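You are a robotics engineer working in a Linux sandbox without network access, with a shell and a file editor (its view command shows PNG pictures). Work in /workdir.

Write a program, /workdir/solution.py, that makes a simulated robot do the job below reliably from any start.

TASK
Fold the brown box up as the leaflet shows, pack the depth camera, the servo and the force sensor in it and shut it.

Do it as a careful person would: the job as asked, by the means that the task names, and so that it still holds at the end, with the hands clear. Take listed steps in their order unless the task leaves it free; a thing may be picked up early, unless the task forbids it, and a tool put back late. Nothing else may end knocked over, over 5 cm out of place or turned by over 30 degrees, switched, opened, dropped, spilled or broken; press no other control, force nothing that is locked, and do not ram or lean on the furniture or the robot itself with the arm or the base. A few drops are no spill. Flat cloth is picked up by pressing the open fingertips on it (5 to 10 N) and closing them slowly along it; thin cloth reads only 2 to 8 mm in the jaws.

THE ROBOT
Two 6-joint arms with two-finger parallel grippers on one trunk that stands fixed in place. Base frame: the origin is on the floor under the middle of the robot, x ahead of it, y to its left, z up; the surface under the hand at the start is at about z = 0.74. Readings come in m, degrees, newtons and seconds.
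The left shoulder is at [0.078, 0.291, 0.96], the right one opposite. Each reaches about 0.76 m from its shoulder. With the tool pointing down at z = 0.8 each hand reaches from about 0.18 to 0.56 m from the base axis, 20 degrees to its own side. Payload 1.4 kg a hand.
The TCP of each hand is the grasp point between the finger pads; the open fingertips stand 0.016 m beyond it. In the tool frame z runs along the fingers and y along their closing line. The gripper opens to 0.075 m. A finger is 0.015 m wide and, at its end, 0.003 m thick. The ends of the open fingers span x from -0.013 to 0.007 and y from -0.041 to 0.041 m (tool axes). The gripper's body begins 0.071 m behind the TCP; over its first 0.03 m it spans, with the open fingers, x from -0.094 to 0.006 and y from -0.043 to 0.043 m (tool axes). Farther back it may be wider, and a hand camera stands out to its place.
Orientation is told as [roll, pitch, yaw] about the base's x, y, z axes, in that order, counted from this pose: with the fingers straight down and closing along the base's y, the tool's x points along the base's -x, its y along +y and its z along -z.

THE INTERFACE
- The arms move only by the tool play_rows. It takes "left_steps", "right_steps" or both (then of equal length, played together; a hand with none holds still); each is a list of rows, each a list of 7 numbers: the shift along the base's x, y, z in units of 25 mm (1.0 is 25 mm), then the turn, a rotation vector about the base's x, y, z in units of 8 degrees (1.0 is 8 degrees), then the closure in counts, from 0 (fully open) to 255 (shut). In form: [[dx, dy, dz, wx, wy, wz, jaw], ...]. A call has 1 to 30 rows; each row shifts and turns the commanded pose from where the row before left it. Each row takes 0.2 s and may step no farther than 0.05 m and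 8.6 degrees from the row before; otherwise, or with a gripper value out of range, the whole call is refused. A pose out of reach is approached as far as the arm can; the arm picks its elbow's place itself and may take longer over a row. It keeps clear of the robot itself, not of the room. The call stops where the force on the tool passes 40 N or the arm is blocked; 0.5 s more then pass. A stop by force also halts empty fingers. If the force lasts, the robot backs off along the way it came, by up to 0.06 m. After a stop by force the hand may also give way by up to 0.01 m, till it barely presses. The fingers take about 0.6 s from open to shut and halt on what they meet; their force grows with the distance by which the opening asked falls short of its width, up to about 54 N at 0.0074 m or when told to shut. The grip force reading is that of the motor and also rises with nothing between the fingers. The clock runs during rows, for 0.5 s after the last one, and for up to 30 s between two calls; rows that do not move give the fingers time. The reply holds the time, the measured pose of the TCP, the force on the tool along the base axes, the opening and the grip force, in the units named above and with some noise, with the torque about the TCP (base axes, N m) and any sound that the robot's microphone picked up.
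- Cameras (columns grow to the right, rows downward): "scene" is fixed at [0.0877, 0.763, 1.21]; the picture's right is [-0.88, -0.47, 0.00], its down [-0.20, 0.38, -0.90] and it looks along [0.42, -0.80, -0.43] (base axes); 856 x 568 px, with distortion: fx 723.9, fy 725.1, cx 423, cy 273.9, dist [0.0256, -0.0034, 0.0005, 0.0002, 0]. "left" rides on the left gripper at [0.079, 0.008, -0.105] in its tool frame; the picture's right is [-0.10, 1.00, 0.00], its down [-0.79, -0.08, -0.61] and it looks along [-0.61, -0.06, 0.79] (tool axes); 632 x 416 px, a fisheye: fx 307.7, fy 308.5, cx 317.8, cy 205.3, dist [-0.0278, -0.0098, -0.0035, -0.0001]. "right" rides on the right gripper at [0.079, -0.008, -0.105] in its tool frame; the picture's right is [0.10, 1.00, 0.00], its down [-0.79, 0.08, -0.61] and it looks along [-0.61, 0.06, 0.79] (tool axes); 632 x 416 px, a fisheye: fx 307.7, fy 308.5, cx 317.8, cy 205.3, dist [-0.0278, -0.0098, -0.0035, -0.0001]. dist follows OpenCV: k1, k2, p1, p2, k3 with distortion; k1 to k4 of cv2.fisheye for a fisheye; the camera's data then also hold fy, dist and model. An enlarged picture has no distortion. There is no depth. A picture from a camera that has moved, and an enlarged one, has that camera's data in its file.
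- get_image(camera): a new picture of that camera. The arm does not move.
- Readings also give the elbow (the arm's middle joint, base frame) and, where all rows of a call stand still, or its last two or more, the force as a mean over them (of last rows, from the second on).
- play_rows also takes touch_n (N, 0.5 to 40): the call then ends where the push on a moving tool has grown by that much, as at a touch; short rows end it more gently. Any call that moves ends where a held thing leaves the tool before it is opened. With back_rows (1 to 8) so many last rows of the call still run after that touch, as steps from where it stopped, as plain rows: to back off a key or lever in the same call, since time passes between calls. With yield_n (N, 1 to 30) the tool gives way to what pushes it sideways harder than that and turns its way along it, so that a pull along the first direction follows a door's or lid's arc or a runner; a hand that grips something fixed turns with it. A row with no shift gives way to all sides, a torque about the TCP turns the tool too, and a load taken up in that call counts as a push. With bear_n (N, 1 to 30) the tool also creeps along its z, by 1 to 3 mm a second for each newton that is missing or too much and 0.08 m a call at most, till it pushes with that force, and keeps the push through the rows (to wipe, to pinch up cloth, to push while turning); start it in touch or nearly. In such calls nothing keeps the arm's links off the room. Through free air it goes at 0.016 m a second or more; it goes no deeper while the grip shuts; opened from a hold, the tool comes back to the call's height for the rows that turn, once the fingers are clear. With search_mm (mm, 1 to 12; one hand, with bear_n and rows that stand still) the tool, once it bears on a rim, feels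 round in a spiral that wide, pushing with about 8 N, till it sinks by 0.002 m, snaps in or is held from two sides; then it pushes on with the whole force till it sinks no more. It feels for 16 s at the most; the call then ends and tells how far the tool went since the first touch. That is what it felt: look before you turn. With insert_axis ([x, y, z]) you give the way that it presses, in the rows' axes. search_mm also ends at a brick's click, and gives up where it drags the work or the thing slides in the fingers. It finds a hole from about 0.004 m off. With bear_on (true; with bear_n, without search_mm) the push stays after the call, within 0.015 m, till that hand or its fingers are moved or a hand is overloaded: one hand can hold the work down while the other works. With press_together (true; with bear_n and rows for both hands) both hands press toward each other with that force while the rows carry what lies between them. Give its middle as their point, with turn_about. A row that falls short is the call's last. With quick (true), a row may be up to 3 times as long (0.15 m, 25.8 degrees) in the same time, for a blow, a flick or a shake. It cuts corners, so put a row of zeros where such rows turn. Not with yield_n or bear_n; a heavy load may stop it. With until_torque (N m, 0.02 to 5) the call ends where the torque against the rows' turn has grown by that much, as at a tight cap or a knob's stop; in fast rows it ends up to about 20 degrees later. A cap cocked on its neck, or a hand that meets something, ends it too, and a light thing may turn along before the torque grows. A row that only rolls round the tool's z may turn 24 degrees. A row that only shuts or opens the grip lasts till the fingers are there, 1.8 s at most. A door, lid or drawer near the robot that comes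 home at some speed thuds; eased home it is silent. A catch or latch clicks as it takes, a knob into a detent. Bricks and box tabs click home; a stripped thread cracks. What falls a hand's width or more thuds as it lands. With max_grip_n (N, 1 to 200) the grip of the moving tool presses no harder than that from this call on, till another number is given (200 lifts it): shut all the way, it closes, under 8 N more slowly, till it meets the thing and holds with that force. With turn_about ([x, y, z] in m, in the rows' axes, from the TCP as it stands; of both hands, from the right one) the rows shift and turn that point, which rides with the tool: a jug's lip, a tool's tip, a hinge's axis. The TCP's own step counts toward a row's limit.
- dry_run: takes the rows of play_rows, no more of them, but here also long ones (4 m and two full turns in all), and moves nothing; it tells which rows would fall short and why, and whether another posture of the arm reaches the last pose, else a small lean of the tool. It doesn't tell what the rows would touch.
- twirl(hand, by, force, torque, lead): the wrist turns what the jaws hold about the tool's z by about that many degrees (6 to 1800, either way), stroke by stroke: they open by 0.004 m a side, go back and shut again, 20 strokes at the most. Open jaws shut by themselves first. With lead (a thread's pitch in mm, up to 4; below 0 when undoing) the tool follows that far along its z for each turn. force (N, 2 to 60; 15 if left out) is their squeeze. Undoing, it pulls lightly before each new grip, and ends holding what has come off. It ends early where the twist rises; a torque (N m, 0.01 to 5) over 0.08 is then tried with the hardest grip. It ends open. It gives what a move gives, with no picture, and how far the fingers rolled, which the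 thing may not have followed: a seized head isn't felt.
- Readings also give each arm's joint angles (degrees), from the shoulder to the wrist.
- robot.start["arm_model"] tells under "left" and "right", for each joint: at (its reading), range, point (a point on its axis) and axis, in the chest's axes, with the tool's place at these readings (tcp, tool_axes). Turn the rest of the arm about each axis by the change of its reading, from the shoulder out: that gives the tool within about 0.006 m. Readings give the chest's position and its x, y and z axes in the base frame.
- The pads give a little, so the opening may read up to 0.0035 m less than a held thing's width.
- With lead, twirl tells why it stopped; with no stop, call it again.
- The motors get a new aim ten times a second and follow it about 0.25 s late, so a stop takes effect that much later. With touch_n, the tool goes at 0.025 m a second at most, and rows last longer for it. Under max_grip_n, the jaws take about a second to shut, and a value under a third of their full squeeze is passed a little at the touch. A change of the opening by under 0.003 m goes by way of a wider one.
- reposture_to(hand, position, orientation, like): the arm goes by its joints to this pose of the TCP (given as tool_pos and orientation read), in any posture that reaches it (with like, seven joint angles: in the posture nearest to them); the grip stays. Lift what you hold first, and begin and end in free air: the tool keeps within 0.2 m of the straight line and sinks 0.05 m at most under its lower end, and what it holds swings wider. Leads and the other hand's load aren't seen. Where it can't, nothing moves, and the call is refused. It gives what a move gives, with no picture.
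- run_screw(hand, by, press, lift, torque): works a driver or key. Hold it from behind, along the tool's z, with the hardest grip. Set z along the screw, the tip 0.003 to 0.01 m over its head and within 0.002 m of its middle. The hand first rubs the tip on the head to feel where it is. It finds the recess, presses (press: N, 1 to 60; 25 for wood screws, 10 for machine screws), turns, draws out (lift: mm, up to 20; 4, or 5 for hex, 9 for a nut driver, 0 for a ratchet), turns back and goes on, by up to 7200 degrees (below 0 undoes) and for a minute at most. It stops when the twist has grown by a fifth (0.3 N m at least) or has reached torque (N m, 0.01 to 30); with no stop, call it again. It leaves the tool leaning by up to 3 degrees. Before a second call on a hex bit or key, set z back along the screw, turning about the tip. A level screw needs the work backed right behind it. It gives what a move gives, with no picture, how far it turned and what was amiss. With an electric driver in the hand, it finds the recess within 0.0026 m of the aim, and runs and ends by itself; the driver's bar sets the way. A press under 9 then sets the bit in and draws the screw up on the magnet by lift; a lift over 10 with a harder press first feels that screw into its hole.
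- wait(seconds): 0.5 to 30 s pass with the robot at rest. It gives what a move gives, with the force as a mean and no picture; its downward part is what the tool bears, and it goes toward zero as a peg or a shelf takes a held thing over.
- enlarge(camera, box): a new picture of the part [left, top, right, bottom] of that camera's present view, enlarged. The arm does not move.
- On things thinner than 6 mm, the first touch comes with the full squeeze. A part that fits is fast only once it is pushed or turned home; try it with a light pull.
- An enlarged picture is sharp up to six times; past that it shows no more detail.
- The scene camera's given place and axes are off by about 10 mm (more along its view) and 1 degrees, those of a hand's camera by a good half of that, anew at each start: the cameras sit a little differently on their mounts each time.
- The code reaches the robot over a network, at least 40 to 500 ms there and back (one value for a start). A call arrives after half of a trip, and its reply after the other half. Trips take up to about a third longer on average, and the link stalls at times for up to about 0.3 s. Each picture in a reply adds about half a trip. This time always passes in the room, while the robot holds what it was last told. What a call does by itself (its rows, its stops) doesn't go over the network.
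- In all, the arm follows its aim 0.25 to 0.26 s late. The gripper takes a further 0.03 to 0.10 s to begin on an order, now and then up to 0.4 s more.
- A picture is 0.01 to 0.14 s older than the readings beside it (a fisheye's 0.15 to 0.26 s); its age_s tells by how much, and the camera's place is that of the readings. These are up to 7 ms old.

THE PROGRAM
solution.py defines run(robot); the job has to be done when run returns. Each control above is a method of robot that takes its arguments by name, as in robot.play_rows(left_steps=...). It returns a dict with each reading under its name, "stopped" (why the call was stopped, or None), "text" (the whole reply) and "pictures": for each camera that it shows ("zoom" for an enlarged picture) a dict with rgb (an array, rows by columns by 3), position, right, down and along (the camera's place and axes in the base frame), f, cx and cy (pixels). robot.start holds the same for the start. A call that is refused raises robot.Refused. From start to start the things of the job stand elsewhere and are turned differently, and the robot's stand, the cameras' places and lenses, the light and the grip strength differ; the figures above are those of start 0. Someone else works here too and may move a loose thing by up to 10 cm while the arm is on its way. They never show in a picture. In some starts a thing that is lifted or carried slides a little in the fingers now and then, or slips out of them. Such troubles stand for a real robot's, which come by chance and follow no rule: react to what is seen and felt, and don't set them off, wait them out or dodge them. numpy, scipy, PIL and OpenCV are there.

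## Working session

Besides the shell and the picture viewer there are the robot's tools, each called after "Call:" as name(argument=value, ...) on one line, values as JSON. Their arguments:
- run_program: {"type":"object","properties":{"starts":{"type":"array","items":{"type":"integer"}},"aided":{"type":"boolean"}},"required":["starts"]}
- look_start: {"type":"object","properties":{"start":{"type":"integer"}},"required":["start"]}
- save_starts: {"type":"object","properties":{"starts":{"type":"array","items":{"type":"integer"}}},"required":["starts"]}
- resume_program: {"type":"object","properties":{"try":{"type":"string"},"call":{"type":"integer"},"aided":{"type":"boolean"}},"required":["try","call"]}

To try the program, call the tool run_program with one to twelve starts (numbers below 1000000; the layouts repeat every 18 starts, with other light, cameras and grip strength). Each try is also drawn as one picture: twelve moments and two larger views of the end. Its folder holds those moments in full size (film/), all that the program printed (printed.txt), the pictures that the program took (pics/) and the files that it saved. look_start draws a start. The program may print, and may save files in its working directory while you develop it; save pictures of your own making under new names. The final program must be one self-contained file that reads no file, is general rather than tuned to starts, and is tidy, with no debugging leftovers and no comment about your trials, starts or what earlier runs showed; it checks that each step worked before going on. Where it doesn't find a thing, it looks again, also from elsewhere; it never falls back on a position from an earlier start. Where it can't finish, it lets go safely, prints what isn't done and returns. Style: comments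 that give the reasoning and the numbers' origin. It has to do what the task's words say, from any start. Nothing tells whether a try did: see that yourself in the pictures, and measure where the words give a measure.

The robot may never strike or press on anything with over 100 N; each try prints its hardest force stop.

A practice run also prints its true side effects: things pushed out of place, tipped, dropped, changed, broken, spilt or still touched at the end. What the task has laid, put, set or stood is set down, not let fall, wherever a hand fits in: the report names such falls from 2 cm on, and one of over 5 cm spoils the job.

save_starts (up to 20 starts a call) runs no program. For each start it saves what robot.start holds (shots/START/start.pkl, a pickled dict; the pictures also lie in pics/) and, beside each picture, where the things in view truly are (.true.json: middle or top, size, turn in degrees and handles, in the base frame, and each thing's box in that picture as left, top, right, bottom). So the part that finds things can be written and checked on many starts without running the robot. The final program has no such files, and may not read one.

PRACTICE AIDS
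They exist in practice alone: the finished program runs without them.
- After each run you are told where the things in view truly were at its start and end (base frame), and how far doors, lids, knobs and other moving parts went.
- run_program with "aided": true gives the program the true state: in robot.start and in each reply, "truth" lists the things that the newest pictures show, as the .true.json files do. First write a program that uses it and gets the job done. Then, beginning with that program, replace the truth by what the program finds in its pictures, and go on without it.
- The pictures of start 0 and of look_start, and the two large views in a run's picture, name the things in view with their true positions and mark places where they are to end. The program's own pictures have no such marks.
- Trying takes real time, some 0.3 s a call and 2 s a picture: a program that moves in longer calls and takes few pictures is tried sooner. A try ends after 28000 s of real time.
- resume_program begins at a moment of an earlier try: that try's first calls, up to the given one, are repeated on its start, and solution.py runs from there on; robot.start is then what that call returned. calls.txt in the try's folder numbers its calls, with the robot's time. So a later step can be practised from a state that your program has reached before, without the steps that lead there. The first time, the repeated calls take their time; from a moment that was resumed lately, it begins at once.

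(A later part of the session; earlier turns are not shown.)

```bash
cd /workdir && cat src/g_work.py src/h_carry.py
```

```text
# ---------------------------------------------------------------- getting about
class Worker(Rig):
    """The robot, with what it knows of the table: it looks, and takes its hands to their work."""

    def __init__(self, robot, start):
        super().__init__(robot, start)
        self.casts = {}
        self.leaflet, self.edge = np.zeros((0, 3)), None
        self.things = {}               # name: x, y, yaw as last seen

    @property
    def box(self):
        return self.tracker.shape()

    def angle(self, name):
        return self.box.angle[PANELS[name].index]

    def other(self, arm):
        return self.arms[1 - arm.eye]

    def on_table(self, points):
        """How far (mm) points lie behind the table's edge."""
        return (points[..., :2] @ self.edge[0] - self.edge[1]) / MM

    # ---- looking

    def view(self, arm):
        self.rest()
        return View(arm.eye, self.picture(arm), arm.q, self.casts[arm.eye])

    def tour(self, poses, middle=(0, 0)):
        """Pictures from poses (x, y, z, yaw, lean) of the left hand and the mirrored ones of the right."""
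        shots = []
        for x, y, z, yaw, lean in poses:
            aims = [Aim([middle[0] + x, middle[1] + y * arm.side, z],
                        turn(X, -lean * arm.side) @ turn(Z, yaw * arm.side) @ DOWN, OPEN) for arm in self.arms]
            self.play({arm: joint_line([arm.q, loose_joints(arm, aim)], OPEN) for arm, aim in zip(self.arms, aims)})
            self.wait(0.7)
            shots += [(arm.eye, self.picture(arm), arm.q) for arm in self.arms]
        return shots

    def overview(self):
        """Views of the whole table from high above it."""
        shots = self.tour([(0.32, 0.24, 1.02, 0, 0), (0.34, 0.27, 1.0, 80, 0), (0.4, 0.24, 1.0, -45, 0),
                           (0.4, 0.18, 0.98, -90, 0)])
        for eye in (0, 1):
            self.casts.setdefault(eye, tint([shot[1] for shot in shots[eye::2]]))
        return [View(*shot, self.casts[shot[0]]) for shot in shots]

    def locate_box(self, views):
        tracker = self.tracker
        place = Map(tracker, views, cell=6 * MM).find_box(tracker.x[tracker.BOX])
        if place is None:
            raise Trouble('the box is not to be seen')
        tracker.x[tracker.PLACE] = place
        tracker.loosen()

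    def survey(self):
        """Finds all that is on the table. The flat blank serves as a target to calibrate the arms on."""
        views = self.overview()
        self.locate_box(views)
        middle = np.clip(self.box.point('base', [0, 55, 0])[:2], [0.38, -0.1], [0.48, 0.1])
        low = [(-0.03, 0.15, 0.9, -90, 20), (-0.06, 0.13, 0.84, -10, 30), (-0.05, 0.19, 0.86, 70, 0), (-0.06, 0.2, 0.95, 0, 0)]
        views += [View(*shot, self.casts[shot[0]]) for shot in self.tour(low, middle)]
        for eye in (0, 1):
            self.tracker.see_fingers(views[eye::2])
        if sum(self.tracker.follow(view) for view in views) < len(views) / 2:
            raise Trouble('the blank does not look as it should')
        table = Map(self.tracker, views)
        self.leaflet, self.edge = table.find_leaflet(), table.find_edge()
        self.note_things(table)

    def note_things(self, table):
        places = {name: table.find_thing(name) for name in THINGS}
        self.things = {name: place for name, place in places.items() if place is not None}

    def look_round(self):
        """Finds the box and the things anew, after something was not as expected."""
        self.park(*self.arms)
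        views = self.overview()
        self.locate_box(views)
        for name in list(PANELS)[1:]:
            if self.angle(name) > 5 and name != 'top':
                self.tracker.guess(name, self.angle(name), max(8, self.tracker.spread(name)))
        if not any([self.tracker.follow(view) for view in views[::-1]]):
            raise Trouble('the box does not look as it should')
        self.note_things(Map(self.tracker, views))

    def look(self, arm, guesses=()):
        """Brings the box up to date from where a hand is. guesses: (crease, its likely angle, give or take)."""
        for guess in guesses:
            self.tracker.guess(*guess)
        self.tracker.loosen()
        if not self.tracker.follow(self.view(arm)):
            raise Trouble('the box is not as it was expected')

    # ---- finding room

    def obstacles(self, touched=()):
        """Points on all that stands up from the table, but for what is to be touched."""
        box = box_points(self.box, touched)
        things = [thing_points(name, place) for name, place in self.things.items() if name not in touched]
        return np.vstack([box[box[:, 2] > TABLE + 8 * MM], self.leaflet, *things])

    def clearance(self, arm, q, gap, points, balls):
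        """The least room (mm) that a posture leaves to points, to balls, to the table and to the trunk."""
        p, R = arm.pose(q)
        own = arm_balls(arm, q)
        return min(hand_distance(p, R, gap, points).min(initial=99), apart((own[0][5:], own[1][5:]), (points, 0)) + 10,
                   (hand_corners(p, R, gap)[:, 2].min() - TABLE) / MM - CARD, apart(own, balls) - 3, 10 + off_trunk(p, R) / 2)

    @staticmethod
    def postures(arm, aims):
        """Joint angles for the aims, or None if a joint would come within 2 degrees of its limit."""
        postures = [home_joints(arm, aims[0])]
        for aim in aims:
            postures.append(arm.joints(aim, postures[-1]))
            if arm.chain.margin(postures[-1]) < 2 or arm.chain.margin(postures[-1] + arm.strain(postures[-1], aim)) < 1:
                return None
        return postures[1:]

    def choose(self, plan, options, touched=(), busy=NO_BALLS):
        """The best of options (cost, arm, settings) for plan(box, *settings), which gives aims.
        Joints near their limits and less than 10 mm of room add to the cost."""
        box, points, best = self.box, self.obstacles(touched), (40, None)
        for cost, arm, settings in sorted(options, key=lambda option: option[0]):
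            if cost >= best[0]:
                break
            aims = plan(box, *settings)
            aims = aims[:-1:len(aims) // 8 + 1] + aims[-1:]
            postures = self.postures(arm, aims)
            if postures:
                margin = min(map(arm.chain.margin, postures))
                room = min(self.clearance(arm, q, aim.gap, points, busy) for q, aim in zip(postures, aims))
                cost += 0.6 * max(0, 12 - margin) + 1.5 * max(0, 10 - room)
                if cost < best[0]:
                    best = cost, Action(arm, plan, settings, postures, touched)
                    self.rated = cost, margin, room
        if best[1] is None:
            raise Trouble('no posture reaches the work')
        return best[1]

    def route(self, arm, aim, touched=()):
        """The shortest of a few ways to an aim that keeps clear of everything."""
        here, goal = Aim(*arm.pose(), aim.gap), loose_joints(arm, aim)
        points, balls = self.obstacles([name for name in touched if name in THINGS]), arm_balls(self.other(arm), self.other(arm).q)
        stops = [[]]
        for height in (0.83, 0.88, 0.97):
            ups = [loose_joints(arm, end.moved(Z * max(0, height - end.p[2]) * part), q)
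                   for end, q, part in ((here, arm.q, 0.5), (here, arm.q, 1), (aim, goal, 1), (aim, goal, 0.5))]
            aside = loose_joints(arm, self.parking(arm))
            stops += [ups, ups[:2] + [np.r_[aside[:5], q[5]] for q in (arm.q, goal)] + ups[2:]]

        def room(q):
            return min(self.clearance(arm, q, aim.gap, points, balls), (arm.pose(q)[0][2] - TIP - TABLE) / MM)

        def cost(way):
            return len(way) + 8 * max(0, enough - min(room(q) for q, _ in way))

        enough = min(10, room(arm.q) - 1, room(goal) - 1)
        return min((joint_line([arm.q, *between, goal], aim.gap) for between in stops), key=cost)

    def travel(self, arm, aim, touched=()):
        self.ease_off(arm)
        if not self.play({arm: self.route(arm, aim, touched)}):
            raise Trouble(f'the {arm.name} arm was held up on its way')

    def ease_off(self, arm):
        """Takes a pressing hand off the box without dragging it."""
        if arm.pressing:
            arm.pressing = False
            here = Aim(*arm.pose(), arm.told_gap)
            self.play({arm: [(arm.q, here.gap), (loose_joints(arm, here.moved(Z * 0.03), arm.q), here.gap)]}, step=15)

    @staticmethod
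    def parking(arm):
        return Aim([0.25, 0.42 * arm.side, 0.98], DOWN, OPEN)

    def park(self, *arms):
        for arm in arms:
            if norm(arm.pose()[0] - self.parking(arm).p) > 0.04:
                self.travel(arm, self.parking(arm).slack(arm.told_gap))

    def begin(self, action):
        """Takes the hand to the action's first aim, looks at the box from there, and gives the aims
        for the box as seen: what is left of the arm's errors is the same in the look and in the work."""
        arm = action.arm
        for _ in range(2):
            first = action.aims(self.box)[0]
            self.travel(arm, first)
            self.look(arm)
            aims = action.aims(self.box)
            if norm(aims[0].p - first.p) < 0.015:
                self.settle(arm, aims[0])
                return aims
        raise Trouble('the box was moved')

    def alone(self, plan, options, touched=()):
        """Chooses and begins an action that needs only one hand."""
        action = self.choose(plan, options, touched)
        self.park(self.other(action.arm))
        return action, self.begin(action)

    def hold_down(self, action, spots, press):
        """The other hand pins the box to the table at one of spots, out of the action's way."""
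        arm, busy = self.other(action.arm), action.balls()
        if arm.pressing == spots and apart(arm_balls(arm, arm.q), busy) > 15:
            return
        self.park(action.arm)

        def plan(box, spot, yaw, lean):
            at = box.point(spot[0], [*spot[1:], CARD])
            aim = tip_aim(at, leaning(arm, at, yaw, lean), 0, force=-press * Z)
            return [aim.slack().moved(Z * 0.05), aim]

        options = [(0.1 * lean + 0.01 * abs(yaw) + rank, arm, (spot, yaw, lean))
                   for rank, spot in enumerate(spots) for yaw in (0, 45, -45, 90, -90) for lean in (0, 15, 25)]
        aim = self.begin(self.choose(plan, options, [spot[0] for spot in spots], (busy[0], busy[1] + 0.008)))[1]
        self.move(arm, aim.slack().moved(-Z * 2 * MM), step=12)
        self.bear(arm, aim)
        arm.pressing = spots


# ---------------------------------------------------------------- moving the things and the blank
def laid(points, place):
    """2-D points of the flat blank, or of a thing, when it lies at place (x, y, yaw)."""
    return points[:, :2] @ rot(Z * place[2])[:2, :2].T + place[:2]


class Packer(Worker):
    GRIP = 30          # N: ample for things of 0.1 kg, and gentle on them

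    def work_place(self):
        """Where the blank is best worked on: straight across the robot, where both arms reach all
        its creases, as far as the table's edge and the leaflet allow."""
        now = self.tracker.x[Tracker.PLACE]
        ideal = np.array([0.41, -0.02 * np.sign(np.cos(now[2])), np.rint(now[2] / np.pi) * np.pi])
        borne = np.array(mirrored([(92, -120), (92, 69), (87, 242)])) * MM       # what is pressed on
        foot = self.leaflet[self.leaflet[:, 2] < TABLE + 0.01, :2]

        def cost(off):
            room = norm(laid(RIM_AT, ideal + off)[:, None] - foot).min(initial=1) / MM
            return (((off / [0.03, 0.06, 0.25]) ** 2).sum() + max(0, 30 - room) / 3
                    + max(0, 12 - self.on_table(laid(borne, ideal + off)).min()) / 3)

        return ideal + min(np.mgrid[-0.05:0.11:17j, -0.14:0.14:15j, -0.8:0.8:21j].reshape(3, -1).T, key=cost)

    def drag_way(self):
        """The blank's places on its way to the work place. It is drawn off the leaflet before it turns."""
        now, part = self.tracker.x[Tracker.PLACE], np.linspace(0, 1, 9)[:, None]
        return now + (self.place - now) * part ** [0.7 if self.place[0] < now[0] else 1.3, 1, 1.2]

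    def off_place(self):
        """How far (mm) the box's ends are from where they are to be."""
        ends = np.array([(0, -0.1), (0, 0.2)])
        return norm(laid(ends, self.place) - laid(ends, self.tracker.x[Tracker.PLACE])).max() / MM

    def drag(self):
        """Slides the box to its work place under the fingertips of both hands, which grip the
        card about three times as well as the card grips the table."""
        press, box, ways = 12, self.box, {}
        spots = np.array([(0, -95 if self.angle('front') < 5 else 0), (0, 180)]) * MM
        places = self.drag_way()
        for arm, spot in zip(self.roles(), spots):
            path = np.array([[*laid(spot[None], place)[0], box.t[0][2] + CARD * MM] for place in places])
            turns = np.degrees(places[:, 2] - places[4, 2])

            def plan(_, yaw, lean):
                return [tip_aim(at, turn(Z, by) @ leaning(arm, path[4], yaw, lean), 0) for at, by in zip(path, turns)]

            options = [(0.1 * abs(lean - 15) + 0.02 * abs(yaw), arm, (yaw, lean))
                       for yaw in (0, 45, -45, 90, -90) for lean in (0, 15, 25, 35)]
            ways[arm] = self.choose(plan, options).aims(box)
        self.park(self.roles()[0])
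        for arm in self.roles()[::-1]:
            self.travel(arm, ways[arm][0].moved(Z * 0.05))
        self.look(arm)
        if norm(self.box.t[0] - box.t[0]) > 0.015:
            return
        self.play({arm: self.way(arm, [aims[0].moved(-Z * 2 * MM)]) for arm, aims in ways.items()}, step=12)
        for arm, aims in ways.items():
            arm.pressing = True
            self.bear(arm, aims[0].pushing(-press * Z))
            sunk, pull = Z * (arm.tip() - aims[0].at), 0.5 * press * unit(aims[-1].at - aims[0].at)
            stops = np.array([q for q, _ in self.way(arm, [aim.moved(sunk).pushing(pull - press * Z) for aim in aims])])
            ways[arm] = [(q, 0) for a, b in zip(stops, stops[1:]) for q in np.linspace(a, b, 4)[1:]]
        self.play(ways)
        self.play({arm: [(arm.q, 0)] + self.way(arm, [Aim(*arm.pose(), 0).moved(Z * 0.06)]) for arm in ways}, step=15)
        for arm in ways:
            arm.pressing = False
            self.look(arm)

    def roles(self):
        """The arm on the side of the front wall, and the one on the side of the lid."""
        return self.arms if self.box.R[0][1, 1] < 0 else self.arms[::-1]

    def in_the_way(self, name, at):
        """Whether a thing at a point would be swept by the blank, or hinder the fingers round it."""
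        room = np.array([norm(laid(EDGE_AT, place) - at[:2]).min() for place in self.drag_way()]) / MM - THINGS[name][0][0]
        return room[-1] < 35 or room[1:].min() < min(15, room[0]) or inside(
            laid(np.array(mirrored([(90, -160), (90, 270)])) * MM, self.place), at[:2])

    def set_aside(self, name):
        """Puts a thing on the nearest free spot that is within easy reach."""
        at = self.things[name]
        others = np.vstack([self.leaflet[:, :2]] + [place[:2] for other, place in self.things.items() if other != name])
        foot, spots = self.arms[int(at[1] < 0)].chain.point[0][:2], []
        for spot in sorted(np.mgrid[0.28:0.55:0.02, -0.5:0.51:0.02].reshape(2, -1).T, key=lambda spot: norm(spot - at[:2])):
            if (len(spots) < 3 and norm(spot - foot) < 0.44 and self.on_table(spot) > 60
                    and norm(others - spot).min(initial=1) > 0.095
                    and not any(self.in_the_way(name, spot + off) for off in ring(15)[::12])):
                spots.append(spot)
        turns = np.radians([0, 40, -40, 80, -80])
        self.carry(name, [(abs(by), lambda box, spot=spot, by=by: np.r_[spot, box.t[0][2], self.things[name][2] + by])
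                          for spot in spots for by in turns])

    def pack(self, name):
        """The camera lies along the back wall, the other two side by side before it: that leaves
        room for the fingers round each, and for the wings and the flap along the walls."""
        box = self.box
        if name == 'depth camera':
            u, v = 0, 33
        else:
            across = {other: box.local(np.r_[place[:2], TABLE])[0] for other, place in self.things.items()}
            mate = ({'servo', 'force sensor'} - {name}).pop()
            u, v = np.copysign(39, -across[mate] if self.packed(mate) else across[name] - across.get(mate, 0)), -13
        turns = np.radians(range(0, 360, 45 if name == 'force sensor' else 180))
        try:
            self.carry(name, [(0, lambda box, by=by: np.r_[box.point('base', [u, v, CARD]), box.state[5] + by]) for by in turns])
        except OutOfReach:
            self.set_aside(name)

    def packed(self, name):
        """Whether a thing was last seen inside the walls, clear of the wings' and the flap's way."""
        return name in self.things and (np.abs(self.box.local(thing_points(name, self.things[name]))[:, :2] - [0, 2]) < [80, 56]).all()

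    def see_thing(self, view, name, near):
        """Notes where a view shows a thing, sought within 14 cm of a point."""
        place = Map(self.tracker, [view], near[:2], (0.14, 0.14), 2 * MM).find_thing(name)
        if place is None:
            self.things.pop(name, None)
            raise Trouble(f'the {name} is not where it was expected')
        self.things[name] = place

    def carry(self, name, goals):
        """Picks a thing up and sets it down at one of goals: (cost, function of the box that gives x, y, z, yaw)."""
        (long, wide), rough = THINGS[name][0], self.things[name]

        def plan(box, yaw, pitch, goal):
            place, to = self.things[name], goal(box)
            own = rough[2] + (place[2] - rough[2] + np.pi / 2) % np.pi - np.pi / 2
            R = facing(rot(Z * own) @ turn(Z, yaw) @ Y, 1, 0, pitch)
            low = (6 + 6 * sind(abs(pitch))) * MM          # the fingertips stay above any card
            take = tip_aim(np.r_[place[:2], box.t[0][2] + low], R, min(OPEN, 2 * wide + 26))
            leave = tip_aim(to[:3] + Z * low, rot(Z * (to[3] - own)) @ R, 2 * wide + 9)
            return [take.slack(OPEN).moved(-R[:, 2] * 0.07), take, leave.moved(Z * 0.055), leave]

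        yaws = [(0, yaw) for yaw in range(0, 360, 30)] if long == wide else [
            (0.4 * abs(off), side + off) for side in (0, 180) for off in (0, 15, -15)]
        if name == 'servo':
            yaws += [(cost + 12, yaw + 90) for cost, yaw in yaws]
        arm = self.arms[int(rough[1] < 0)]
        action = self.choose(plan, [(cost + extra + 0.15 * abs(pitch), arm, (yaw, pitch, goal)) for cost, yaw in yaws
                                    for pitch in (0, 15, 30, 40, 47, -15, -30) for extra, goal in goals], [name])
        self.park(self.other(arm))
        self.travel(arm, action.aims(self.box)[0])
        view = self.view(arm)
        self.see_thing(view, name, rough)
        if norm(self.things[name][:2] - rough[:2]) > 0.025:
            return
        hover, take, over, leave = action.aims(self.box)
        way = self.carry_way(arm, name, take, leave)
        self.settle(arm, hover, 1.5)
        if not self.move(arm, take, step=10, touch_n=15):
            self.move(arm, hover)
            raise Trouble(f'the fingers met something on their way to the {name}')
        self.jaws(arm, 0, max_grip_n=self.GRIP)
        held = 1.2 * wide < arm.gap < 62 and self.play({arm: way}, step=20) and arm.gap > 1.2 * wide
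        if held:
            # The box may have been moved meanwhile; if it can't be seen past the thing, it is taken to be where it was.
            self.tracker.loosen()
            self.tracker.follow(self.view(arm))
            over, leave = action.aims(self.box)[2:]
            self.settle(arm, leave.slack(0).moved(Z * (arm.pose()[0][2] - leave.p[2])), 1.5)
            self.move(arm, leave.slack(0).moved(-Z * 2 * MM), step=10, touch_n=12)
        elif arm.gap > 1.2 * wide:
            self.move(arm, Aim(*arm.pose(), 0).moved(Z * (take.p[2] - arm.pose()[0][2])), step=10, touch_n=12)
        here = Aim(*arm.pose(), min(OPEN, arm.gap + 11))
        self.jaws(arm, here.gap)
        self.play({arm: [(loose_joints(arm, here.moved(Z * up), arm.q), gap)
                         for up, gap in ((0.025, here.gap), (0.05, here.gap), (0.09, OPEN))]}, step=15)
        view = self.view(arm)
        self.tracker.loosen()
        self.tracker.follow(view)
        self.see_thing(view, name, here.p)

    def carry_way(self, arm, name, take, leave):
        """A way for a held thing that stays as low as it can and over the table, in case it
        slips: straight, or round either end of the raised lid."""
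        box, points, balls = self.box, self.obstacles([name]), arm_balls(self.other(arm), self.other(arm).q)
        first = arm.joints(take, home_joints(arm, take))
        reach = np.array(THINGS[name][0]) * MM + 0.012
        own = rot(Z * self.things[name][2])
        whole = np.degrees(rotvec(leave.R @ take.R.T)[2])
        # Beside the lid the hand is narrowest with its jaws closing across the box.
        narrow = np.degrees(box.state[5] - np.arctan2(take.R[1, 1], take.R[0, 1]))
        narrow = (narrow - whole / 2 + 90) % 180 - 90 + whole / 2
        start, end = box.local(take.at)[1], box.local(leave.at)[1]
        best = np.inf, None
        for u in (0, 150, -150):
            corners = [np.r_[box.point('base', [u, v, 0])[:2], narrow] for v in (min(start, 200), end) if u]
            corners = [np.r_[take.at[:2], 0], *corners, np.r_[leave.at[:2], whole]]
            stops = [corners[0]] + [stop for a, b in zip(corners, corners[1:])
                                    for stop in np.linspace(a, b, int(norm((b - a) / [0.02, 0.02, 12])) + 2)[1:]]
            q, lifts, aims, cost = first, [], [], 0
            for x, y, by in stops:
                aims.append(tip_aim(np.array([x, y, take.at[2]]), turn(Z, by) @ take.R, leave.gap))
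                under = (np.abs((points - aims[-1].at) @ turn(Z, by) @ own)[:, :2] < reach).all(1)
                lift = points[under, 2].max(initial=TABLE + 4 * MM) - TABLE + 0.01
                for lift in np.arange(lift, lift + 0.2, 0.02):
                    q = loose_joints(arm, aims[-1].moved(Z * lift), q)
                    if self.clearance(arm, q, leave.gap, points, balls) > 3:
                        break
                lifts.append(lift)
                cost += 0.02 + lift + 0.3 * (self.on_table(np.array([x, y])) < 15)
            if cost < best[0]:
                best = cost, [aim.moved(Z * max(lifts[max(0, k - 1):k + 2])) for k, aim in enumerate(aims)]
        way = [(first + arm.lead, 0)]
        for aim in best[1]:
            way.append((loose_joints(arm, aim, way[-1][0]), 0))
        return way
```

```bash
cd /workdir && cat src/i_job.py
```

```text
# ---------------------------------------------------------------- folding
# A crease that is held bent for some seconds keeps about 0.68 of what it was bent beyond
# 15 degrees. So a panel that is to stay square must be folded to about 150.
def rest_after(bent):
    return 0.68 * (bent - 15)


def ray(degrees):
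    return np.array([cosd(degrees), sind(degrees)])


def on_inner(front, rolled, along, off):
    """(out, up) from the front crease: a point off the inner wall's outer face, when that has
    rolled by so many degrees from the front wall's plane."""
    return 45 * ray(front) + 6.7 * ray(front + 0.65 * rolled) + along * ray(front + rolled) + off * ray(front + rolled - 90)


def on_lid(back, lid, along, off):
    """(out, up) from the back crease: a point off the lid's outer face."""
    return 45 * ray(back) + along * ray(back + lid) + off * ray(back + lid - 90)


def on_flap(back, lid, flap, along, off):
    return on_lid(back, lid, 128, 0) + along * ray(back + lid + flap) + off * ray(back + lid + flap - 90)


def stances(arms, pitches=(0, 10, 20, 30, -10, -20)):
    """Options for a hand that works across a crease: its camera to either side, and its lean along the crease."""
    return [(0.25 * abs(pitch) + 3 * (arm.pose()[0][2] > 0.9), arm, (camera, pitch))
            for arm in arms for camera in (1, -1) for pitch in pitches]


class Folder(Packer):
    def bite(self, name, to):
        """Bends a panel up from the table within one hand: one fingertip pins its parent, the
        other pad catches its edge, and the jaws close while the hand rolls inward. The opening
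        limits how far in the fingertip can stand, so it takes two or three bites to reach to."""
        press, edge = 24, 'inner' if name == 'top' else name
        length = PANELS[name].length + (PANELS['inner'].length if name == 'top' else 0)
        flat = self.bent(edge) < 12
        start, roll = -2.3 * flat, 29        # at first the outer tip is the card's thickness lower

        def inside_by():
            return min(71 - length * cosd(self.bent(edge)), length + 2)

        def plan(box, camera, pitch):
            crease, low = Crease(box, name), 1.5 + 6 * sind(abs(pitch))
            return [tip_aim(crease.point(-inside_by(), up), facing(crease.out, camera, -by, pitch), gap, -crease.out, -force * Z)
                    for up, by, gap, force in ((max(30, 14 + length * sind(self.bent(edge))), start, OPEN, 0),
                                               (low, start, OPEN, press), (low, roll, 60, press))]

        moving = [other for other, panel in PANELS.items() if PANELS[name].index in panel.line]
        action, (_, down, _) = self.alone(plan, stances(self.arms), moving)
        arm, (camera, pitch), crease = action.arm, action.settings, Crease(self.box, name)
        before, reach = self.bent(edge), inside_by()

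        def span(by):
            """The opening at which the outer pad lies on the panel, folded as far as goes with this roll."""
            fold = 80 + (to - 80) * by / roll
            return (CARD / 2 * (1 + cosd(fold)) + reach * sind(fold)) / sind(fold - by)

        def pinning(by, gap, force, torque=0.0):
            return tip_aim(arm.tip(-crease.out), facing(crease.out, camera, -by, pitch), gap, -crease.out,
                           -force * Z - 1.5 * crease.out * (force > 10), crease.axis * torque)

        self.move(arm, down.slack().moved(-Z * 2 * MM), step=15)
        down.torque = -0.15 * flat * crease.axis
        self.bear(arm, down.pushing(down.force - 1.5 * crease.out))
        # The squeeze stays well under the press, or the inner fingertip would slide.
        self.jaws(arm, span(roll / 3), max_grip_n=14 if flat else 8)
        for part, squeeze in ((1 / 3, 14), (2 / 3, 12), (1, 11)):
            aim = pinning(roll * part, arm.gap, press + arm.boost, 0.1)
            aim.gap = span(roll * part) if before > 25 else arm.told_gap
            self.move(arm, aim, swing=4 if before > 25 else 1.3, max_grip_n=squeeze if flat else 8)
            arm.boost += np.clip(0.6 * (press - arm.force[2]), -4, 4)
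        folded = arm.gap < reach * cosd(roll) + length / 2
        if folded:
            self.move(arm, pinning(roll, span(roll), press + arm.boost, -0.1), step=3, max_grip_n=18)
        self.wait(5.5 if folded else 3.5)
        back = [pinning(roll, max(arm.gap + 4, 55), 15 + arm.boost), pinning(roll / 2, OPEN, 8), pinning(0, OPEN, 0)]
        self.move(arm, *back, back[-1].moved(Z * 0.06), step=12)
        guesses = [(edge, min(before + 35, rest_after(to)) if name != 'top' else 8, 16)]
        if name == 'top':
            guesses.append(('top', 9, 3))
        elif name[0] == 'side':
            guesses += [((ear, name[1]), -8 * (before > 50), 6) for ear in ('front ear', 'back ear')]
        self.look(arm, guesses)

    def bent(self, name):
        """A panel's angle; the inner wall's is counted from the front wall, over the narrow top."""
        return self.angle(name) + (self.angle('top') if name == 'inner' else 0)

    def holding_spots(self, name):
        """Where the other hand can pin the blank while one works at the front or at the back."""
        if name == 'front':
            return [('back', 0, 92), ('lid', 0, 140), ('lid', 0, 180), ('lid', 0, 220)]
        return [('top', u, -116) for u in (0, 70, -70)] + [('inner', u, -150) for u in (70, -70)]

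    def push_ear(self, name, to):
        """Sweeps an ear in with a pad. It pushes low, where the side wall doesn't give way."""
        end = name[0].split()[0]
        arm = self.roles()[end == 'back']

        def plan(box, ahead, lean):
            crease = Crease(box, name)
            up, inward = crease.axis * np.sign(crease.axis[2]), unit(crease.up * [1, 1, 0])
            tilt = turn(unit(cross(Z, arm.chain.point[0] - crease.at)), lean)

            def at(angle, clear=0, force=0.0):
                along, push = ray(angle) @ [crease.out, crease.up], ray(angle + 90) @ [crease.out, crease.up]
                R = (tilt @ turn(cross(Z, inward), np.interp(angle, [60, 120], [0, 8]))
                     @ turn(cross(crease.out, inward), ahead) @ facing(cross(-crease.out, Z)))
                clear += CARD / 2 + 4 * max(0, sind(angle - 90 - ahead)) + 13 * max(0, sind(ahead - angle))
                point = crease.at + (along * (crease.length - 13) - up * 12 - push * clear - 6 * R[:, 0]) * MM
                return tip_aim(point, R, 36, -inward, push * force)

            return [at(crease.angle, 10).moved(Z * 0.05), at(crease.angle, 10),
                    *[at(angle, 0, 0.8) for angle in np.linspace(crease.angle, to, 10)[1:]],
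                    at(to - 30), at(to - 55, 3), at(to - 55, 3).moved(Z * 0.05)]

        action = self.choose(plan, [(0.3 * abs(lean) + 0.05 * abs(ahead - 10), arm, (ahead, lean))
                                    for ahead in range(-40, 41, 10) for lean in (0, 6, 12, 20, 28, -6)], list(PANELS))
        self.hold_down(action, self.holding_spots(end), 22)
        aims = self.begin(action)
        self.move(arm, aims[1], step=15)
        self.settle(arm, aims[1], 2)
        self.move(arm, *aims[2:-3], step=8)
        self.wait(5)
        self.move(arm, *aims[-3:], step=15)
        self.look(arm, [(name, 80, 20), (('side', name[1]), self.angle(('side', name[1])), 4)])

    def square_side(self, name):
        """A side that gave way under its ears is pushed a little past upright with a pad."""
        arm = self.roles()[0]

        def plan(box, camera, pitch):
            crease = Crease(box, name)
            along = -35 * np.sign(crease.axis @ box.R[0][:, 1])
            return [tip_aim(crease.point(out, up, along), facing(crease.out, camera, 0, pitch), 50, crease.out)
                    for out, up in ((28, 62), (28, 30), (-2, 30), (20, 32), (20, 65))]

        action = self.choose(plan, stances([arm]), list(PANELS))
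        self.hold_down(action, self.holding_spots('front'), 22)
        aims = self.begin(action)
        self.move(arm, *aims[1:3], step=10)
        self.move(arm, *aims[3:], step=12)
        self.look(arm, [(name, 85, 6)])

    def pin_base(self, action):
        self.hold_down(action, [('base', u, v) for u in (0, 40, -40) for v in (32, 20)], 25)

    def raise_front(self):
        """A leaning finger slides under the inner wall, whose creases were bitten, and lifts both walls."""
        arm = self.roles()[0]

        def plan(box, camera, pitch):
            crease, low = Crease(box, 'front'), 3.5 + 6 * sind(abs(pitch))
            stops = [((115, 35), 0), ((108, low), 0), ((85, low), 0)] + [
                (on_inner(front, rolled, 30, off), force) for front, rolled, off, force in (
                    (8, 22, 6, 1), (18, 26, 3, 1), (32, 32, 1.5, 1), (48, 37, 1.5, 1.3), (64, 41, 1.5, 1.6),
                    (80, 44, 1.5, 2), (60, 30, 1.5, 0), (40, 20, 3, 0))] + [((85, 75), 0), ((75, 115), 0)]
            return [tip_aim(crease.point(*at), facing(crease.out, camera, 35, pitch), OPEN, crease.out, -crease.out * force)
                    for at, force in stops]

        action = self.choose(plan, stances([arm]), list(PANELS))
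        self.pin_base(action)
        aims = self.begin(action)
        self.move(arm, aims[1], step=12)
        self.settle(arm, aims[1])
        self.move(arm, *aims[2:-4], step=6)
        self.wait(4)
        self.move(arm, *aims[-4:], step=12)
        self.look(arm, [('front', 42, 15), ('top', 11, 3), ('inner', 8, 6)])

    def roll_over(self):
        """The back of the leading finger pushes the inner wall over the ears and down. Pushed
        from straight above, the narrow top's first crease bends most, as it must for the top
        to clear the ears. A hard pinch just over the base then draws the tabs into their slots."""
        arm = self.roles()[0]

        def plan(box, camera, pitch):
            crease, low = Crease(box, 'front'), 7 + 6 * sind(abs(pitch))

            def pad(finger, at, lean, gap, out=0, down=0):
                return tip_aim(crease.point(*at), facing(crease.out, camera, lean, pitch), gap, finger * crease.out,
                               out * crease.out - down * Z)

            behind = on_inner(crease.angle, self.bent('inner'), 30, 14)
            stops = ((65, 25, 22, 45, -1, 0), (88, 30, 15, 45, -2, 1), (91, 45, 8, 45, -3, 3), (91, 62, 5, 45, -2, 4),
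                     (86, 75, 0, 45, 0, 5), (85, 90, 0, 45, 0, 5), (85, 105, 0, 45, 0.5, 5), (86, 122, 0, 42, 1, 4),
                     (88, 145, 0, 34, 2, 3))
            return [pad(-1, (behind[0], max(105, behind[1] + 15)), 27, 45), pad(-1, behind, 27, 45),
                    *[pad(-1, on_inner(front, rolled, 33, 3), *rest) for front, rolled, *rest in stops],
                    pad(1, (2.5, low), 0, 27, 0, 2), pad(1, (1.5, low), 7, 0), pad(1, (1.5, low), 0, 0)]

        action = self.choose(plan, stances([arm]), list(PANELS))
        self.pin_base(action)
        aims = self.begin(action)
        self.move(arm, aims[1], step=10, max_grip_n=200)
        self.move(arm, *aims[2:6], step=3, swing=3)
        for aim in aims[6:-2]:
            # The robot may take the wall that slips past its fingers for a lost load, and stop.
            if not self.move(arm, aim, step=1.5):
                self.move(arm, aim, step=2)
        self.clicks = 0
        self.move(arm, aims[-2], swing=1.5)
        self.move(arm, aims[-1], swing=2)
        self.wait(2)
        self.jaws(arm, arm.gap + 0.5)
        self.wait(1)
        self.jaws(arm, 0)
        # Two walls and the ear between them are under 10 mm thick.
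        tight = arm.gap < 11
        here = Aim(*arm.pose(), 35)
        self.move(arm, here)
        self.move(arm, here.moved(Z * 0.09), step=15)
        try:
            self.look(arm, [('front', 89, 1.5), ('top', 82, 2), ('inner', 97, 2 if tight else 10),
                            *[(('side', s), 88, 3) for s in (1, -1)], *[(('front ear', s), 90, 1) for s in (1, -1)]])
        except Trouble:
            self.look(arm, [('front', 65, 10), ('top', 50, 4), ('inner', 55, 20)])

    def latch(self):
        """A press on the rolled wall's ridge clicks its tabs home."""
        def plan(box, camera, pitch):
            crease = Crease(box, 'front')
            aim = tip_aim(self.ridge(box), facing(crease.out, camera, 0, pitch), 0)
            return [aim.moved(Z * 0.03), aim.pushing(-28 * Z)]

        action, (hover, press) = self.alone(plan, stances(self.roles()[:1]), list(PANELS))
        self.move(action.arm, press.slack().moved(-Z * MM), step=10)
        action.arm.pressing = True
        for force in (14, 22, 28):
            self.bear(action.arm, press.pushing(-force * Z))
            if self.clicks:
                break
        self.ease_off(action.arm)
        self.look(action.arm)

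    @staticmethod
    def ridge(box):
        return box.point('top', [0, -118, 0])

    def raise_back(self):
        """One hand tips the tray up by its front wall, so that the other can get under the lid.
        That one then stays there while the tray is set down again, and pushes the back wall upright."""
        front, back = self.roles()

        def pushing(box, camera, pitch):
            crease = Crease(box, 'back')

            def at(tilt, wall, lid):
                return on_lid(tilt + wall, lid, 60, 5) + 140 * (ray(tilt) - ray(0))

            # Pushed near its crease, the lid stays almost straight, so its wings pass the back ears.
            stops = [((235, 50), 60, 0), ((170, 38), 60, 0), ((80, 38), 60, 0), (at(25, 12, 15), 60, 0)]
            stops += [(at(tilt, wall, 13), lean, 3 * ray(tilt + wall + 105)) for tilt, wall, lean in (
                (17, 27, 56), (8, 44, 51), (0, 62, 45), (0, 78, 38), (0, 90, 32))]
            stops += [(at(0, 70, 10), 35, 0), (on_lid(40, 5, 60, 12), 50, 0), (on_lid(35, 5, 150, 25), 55, 0)]
            return [tip_aim(crease.point(*point), facing(crease.out, camera, lean, pitch), 0, None,
                            force * np.ones(2) @ [crease.out, Z]) for point, lean, force in stops]

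        def tipping(box, camera, pitch):
            crease = Crease(box, 'front')
            grip = tip_aim(self.ridge(box) - Z * 13.5 * MM, facing(crease.out, camera, 0, pitch), 30)
            tipped = [Aim(crease.at + turn(crease.axis, -tilt) @ (grip.p - crease.at), turn(crease.axis, -tilt) @ grip.R, 0,
                          -force * Z, torque=crease.axis * torque) for tilt, force, torque in (
                (0, 4, 0), (12, 4, 0), (25, 4, 0), (17, 8, 0.4), (8, 8, 0.4), (0, 8, 0.4))]
            return [grip.moved(Z * 0.04), grip, *tipped]

        self.park(back)
        tip = self.begin(self.choose(tipping, stances([front]), list(PANELS)))
        push = self.choose(pushing, stances([back]), list(PANELS)).aims(self.box)
        self.move(front, tip[1], step=12)
        self.jaws(front, 0, max_grip_n=35)
        if not 5 < front.gap < 13:
            raise Trouble('the front wall is not between the fingers')
        self.travel(back, push[0])
        self.settle(back, push[0], 2)
        self.move(front, *tip[2:5], swing=4)
        self.move(back, *push[1:4], step=10)
        for held, pushed in zip(tip[5:], push[4:]):
            self.play({front: self.way(front, [held]), back: self.way(back, [pushed])}, step=6, swing=3)
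        self.move(back, *push[7:9], step=6)
        self.wait(4)
        self.move(back, *push[9:], step=10)
        here = Aim(*front.pose(), 25)
        self.move(front, here)
        self.move(front, here.moved(Z * 0.07), step=15)
        self.look(front, [('back', 45, 15), ('lid', 5, 4)])

    def shut(self):
        """One hand holds the tray by its ridge while the other folds the lid over, its lower finger
        behind the back wall. Then the first pushes the flap in behind the front wall. The flap
        was creased short of square, so it springs against that wall and keeps the lid shut."""
        front, back = self.roles()

        def lid_pad(box, camera, pitch, point, lean, gap, force=(0, 0)):
            crease = Crease(box, 'back')
            return tip_aim(crease.point(*point), facing(crease.out, camera, lean, pitch), gap, -crease.out,
                           np.array(force) @ [crease.out, Z])

        def flap_tip(box, camera, pitch, point, lean=25, force=(0, 0), gap=0):
            crease = Crease(box, 'back')
            return tip_aim(crease.point(*point), facing(-crease.out, camera, lean, pitch), gap, None,
                           np.array(force) @ [crease.out, Z])

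        def folding(box, *stance):
            wall, lid = self.angle('back'), self.angle('lid')
            lean = max(40, 100 - wall - lid)
            stops = [(on_lid(wall, lid, 150, 30), lean, 0), (on_lid(wall, lid, 60, 14), lean, 0),
                     (on_lid(66, 8, 60, 5), 42, 0, (-2, 1)), (on_lid(78, 10, 60, 5), 38, 0, (-2.5, 0)),
                     (on_lid(90, 12, 60, 5), 32, 0, (-3, -1))]
            stops += [(on_lid(90, lid, 60, off), lean, 71, (out, -3.5)) for lid, off, lean, out in (
                (24, 4, 28, -2), (35, 3, 28, -1.7), (45, 2.5, 28, -1.5), (58, 1.5, 30, -1.3), (69, 1.5, 35, -1))]
            return [lid_pad(box, *stance, *stop) for stop in stops]

        def tucking(box, *stance):
            out = (self.ridge(box) - Crease(box, 'back').at) @ Crease(box, 'back').out / MM
            return [flap_tip(box, *stance, (out, 75), 35), flap_tip(box, *stance, (out, 46), 35, (0, -12)),
                    flap_tip(box, *stance, (out - 1, 50), 35), flap_tip(box, *stance, (-178, 72))]

        fold = self.choose(folding, stances([back]), list(PANELS))
        tuck = self.choose(tucking, stances([front]), list(PANELS), fold.balls())
        self.park(back)
        hold = self.begin(tuck)
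        self.move(front, hold[1].slack().moved(-Z * MM), step=10)
        self.bear(front, hold[1])
        front.pressing = True
        box, aims = self.box, fold.aims(self.box)
        self.travel(back, aims[0])
        self.settle(back, aims[0], 1.5)
        self.move(back, aims[1], step=15, max_grip_n=200)
        self.move(back, *aims[2:-1], step=4)
        self.tracker.guess('back', 90, 2)
        self.tracker.guess('lid', 70, 10)
        # The wings must have gone in by now, or the fingertip would have been held back.
        if (back.tip(-Crease(box, 'back').out) - aims[-2].at)[2] > 10 * MM:
            self.move(back, *[aim.slack() for aim in aims[-3::-1]], step=8)
            self.look(front, [('back', 55, 10), ('lid', 20, 12)])
            raise Trouble('the wings did not go in')
        front.pressing = False
        self.move(front, *hold[2:], step=12)
        self.move(back, aims[-1], step=4)
        self.look(front)
        seen = self.box
        wall, lid, flap = self.angle('back'), self.angle('lid'), self.angle('flap')

        def both(lower, flap, off, push, step=4):
            ahead = flap_tip(seen, *tuck.settings, on_flap(wall, lid + min(lower, 7), flap, 25, off), force=(push, 0))
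            behind = lid_pad(box, *fold.settings, on_lid(90, 69 + lower, 60, 1.5), 35, 71, (-1 - 0.7 * push, push / 3 - 4))
            self.play({front: self.way(front, [ahead]), back: self.way(back, [behind])}, step=step)

        both(0, flap, 12, 0, step=10)
        for angle, push in ((flap + 5, 2), (84, 5), (95, 6.5)):
            both(0, angle, 5, push)
        both(78 - lid, 92, 5, 6)
        both(82 - lid, 92, 22, 0, step=8)
        both(86 - lid, 70, 28, 0, step=8)
        self.wait(3)
        self.press_lid(front, seen, tuck.settings)
        off = lid_pad(box, *fold.settings, on_lid(90, 86, 62, 3), 32, OPEN)
        self.move(back, off, off.moved(0.05 * (Z + Crease(box, 'back').out)), step=8)
        self.ease_off(front)
        self.move(front, Aim(*front.pose(), OPEN).moved(Z * 0.05))
        self.look(front, [('back', 88, 2), ('lid', 88, 8), ('flap', 87, 2)])

    def press_lid(self, arm, box, stance):
        """With one fingertip on the lid and the other on the ridge, the lid goes down just flush."""
        crease = Crease(box, 'front')
        aim = tip_aim(self.ridge(box), facing(crease.out, stance[0], 0, stance[1]), 14, crease.out).moved(-crease.out * 2 * MM)
        self.move(arm, aim.moved(Z * 0.025), step=12)
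        self.move(arm, aim.moved(-Z * MM), step=5)
        self.bear(arm, aim.pushing(-14 * Z))
        arm.pressing = True
        self.wait(4)


# ---------------------------------------------------------------- the job
class Job(Folder):
    def step(self, what, done, act, tries=3):
        """Repeats act, which is told how often it was tried before, till done() holds."""
        self.undone = what
        for tried in range(tries):
            if done():
                return
            try:
                act(tried)
            except (Trouble, self.robot.Refused) as trouble:
                print(f'{what}: {trouble}; looking again')
                self.recover()
        if not done():
            raise Trouble('it did not work')

    def let_go(self):
        for arm in self.arms:
            if arm.grip > 3 and arm.gap > 2:
                self.play({arm: [(arm.q, min(OPEN, arm.gap + 15))]})
            arm.pressing = arm.pose()[0][2] < 0.85
            self.ease_off(arm)

    def recover(self):
        self.let_go()
        if self.edge is not None:
            self.look_round()
            if self.off_place() > 45 and self.angle('back') < 8 and self.folding:
                self.drag()

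    def lay_out(self):
        self.folding = False
        self.step('find the blank', lambda: self.edge is not None, lambda _: self.survey())
        self.place = self.work_place()
        for name in THINGS:
            self.step(f'find the {name}', lambda: name in self.things, lambda _: self.look_round(), 2)
        for name in THINGS:
            self.step(f'set the {name} aside', lambda: name not in self.things or not self.in_the_way(name, self.things[name]),
                      lambda _: self.set_aside(name), 5)
        self.step('lay the blank straight', lambda: self.off_place() < 20, lambda _: self.drag(), 5)
        self.folding = True

    def sides(self):
        for s in (1, -1):
            self.step('fold a side up', lambda: self.angle(('side', s)) > 82,
                      lambda tried: self.bite(('side', s), 156 + 4 * (self.angle(('side', s)) > 76)), 8)

    def ears(self):
        for name in [(ear, s) for ear in ('back ear', 'front ear') for s in (1, -1)]:
            # An ear short of square overhangs its wall's crease, and that wall then jams on it.
            self.step('fold an ear in', lambda: self.angle(name) > 84.5, lambda tried: self.push_ear(name, 153 + 3 * tried), 4)
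        for name in (('side', 1), ('side', -1)):
            self.step('square a side', lambda: self.angle(name) > 79, lambda _: self.square_side(name))

    def front_wall(self):
        self.step('crease the inner wall', lambda: self.bent('inner') > 12.5, lambda _: self.bite('top', 100), 5)
        self.step('raise the front wall', lambda: self.angle('front') > 30, lambda _: self.raise_front())

    def inner_wall(self):
        self.step('roll the inner wall over', lambda: self.bent('inner') > 168 and self.angle('front') > 82,
                  lambda _: self.roll_over())
        self.step('click the tabs home', lambda: self.clicks > 0, lambda _: self.latch())

    def wings(self):
        for s in (1, -1):
            self.step('fold a wing in', lambda: self.angle(('wing', s)) > 86,
                      lambda _: self.bite(('wing', s), 161 + 3 * (self.angle(('wing', s)) > 78)), 6)
        self.step('fold the flap in', lambda: self.angle('flap') > 48, lambda _: self.bite('flap', 110), 5)

    def back_wall(self):
        self.step('raise the back wall', lambda: self.angle('back') > 35, lambda _: self.raise_back())

    def contents(self):
        for name in list(THINGS)[::-1]:
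            self.step(f'pack the {name}', lambda: self.packed(name),
                      lambda _: self.pack(name) if name in self.things else self.look_round(), 7)

    def lid(self):
        self.step('shut the lid', lambda: self.angle('back') + self.angle('lid') > 174, lambda _: self.shut())


def run(robot):
    job = Job(robot, robot.start)
    try:
        for stage in (job.lay_out, job.sides, job.ears, job.front_wall, job.inner_wall, job.wings, job.back_wall,
                      job.contents, job.lid):
            stage()
        print('The box is folded, packed and shut.')
    except (Trouble, robot.Refused) as trouble:
        print(f'Not done: {job.undone} ({trouble}), nor what comes after that.')
    job.let_go()
    job.park(*job.arms)
```

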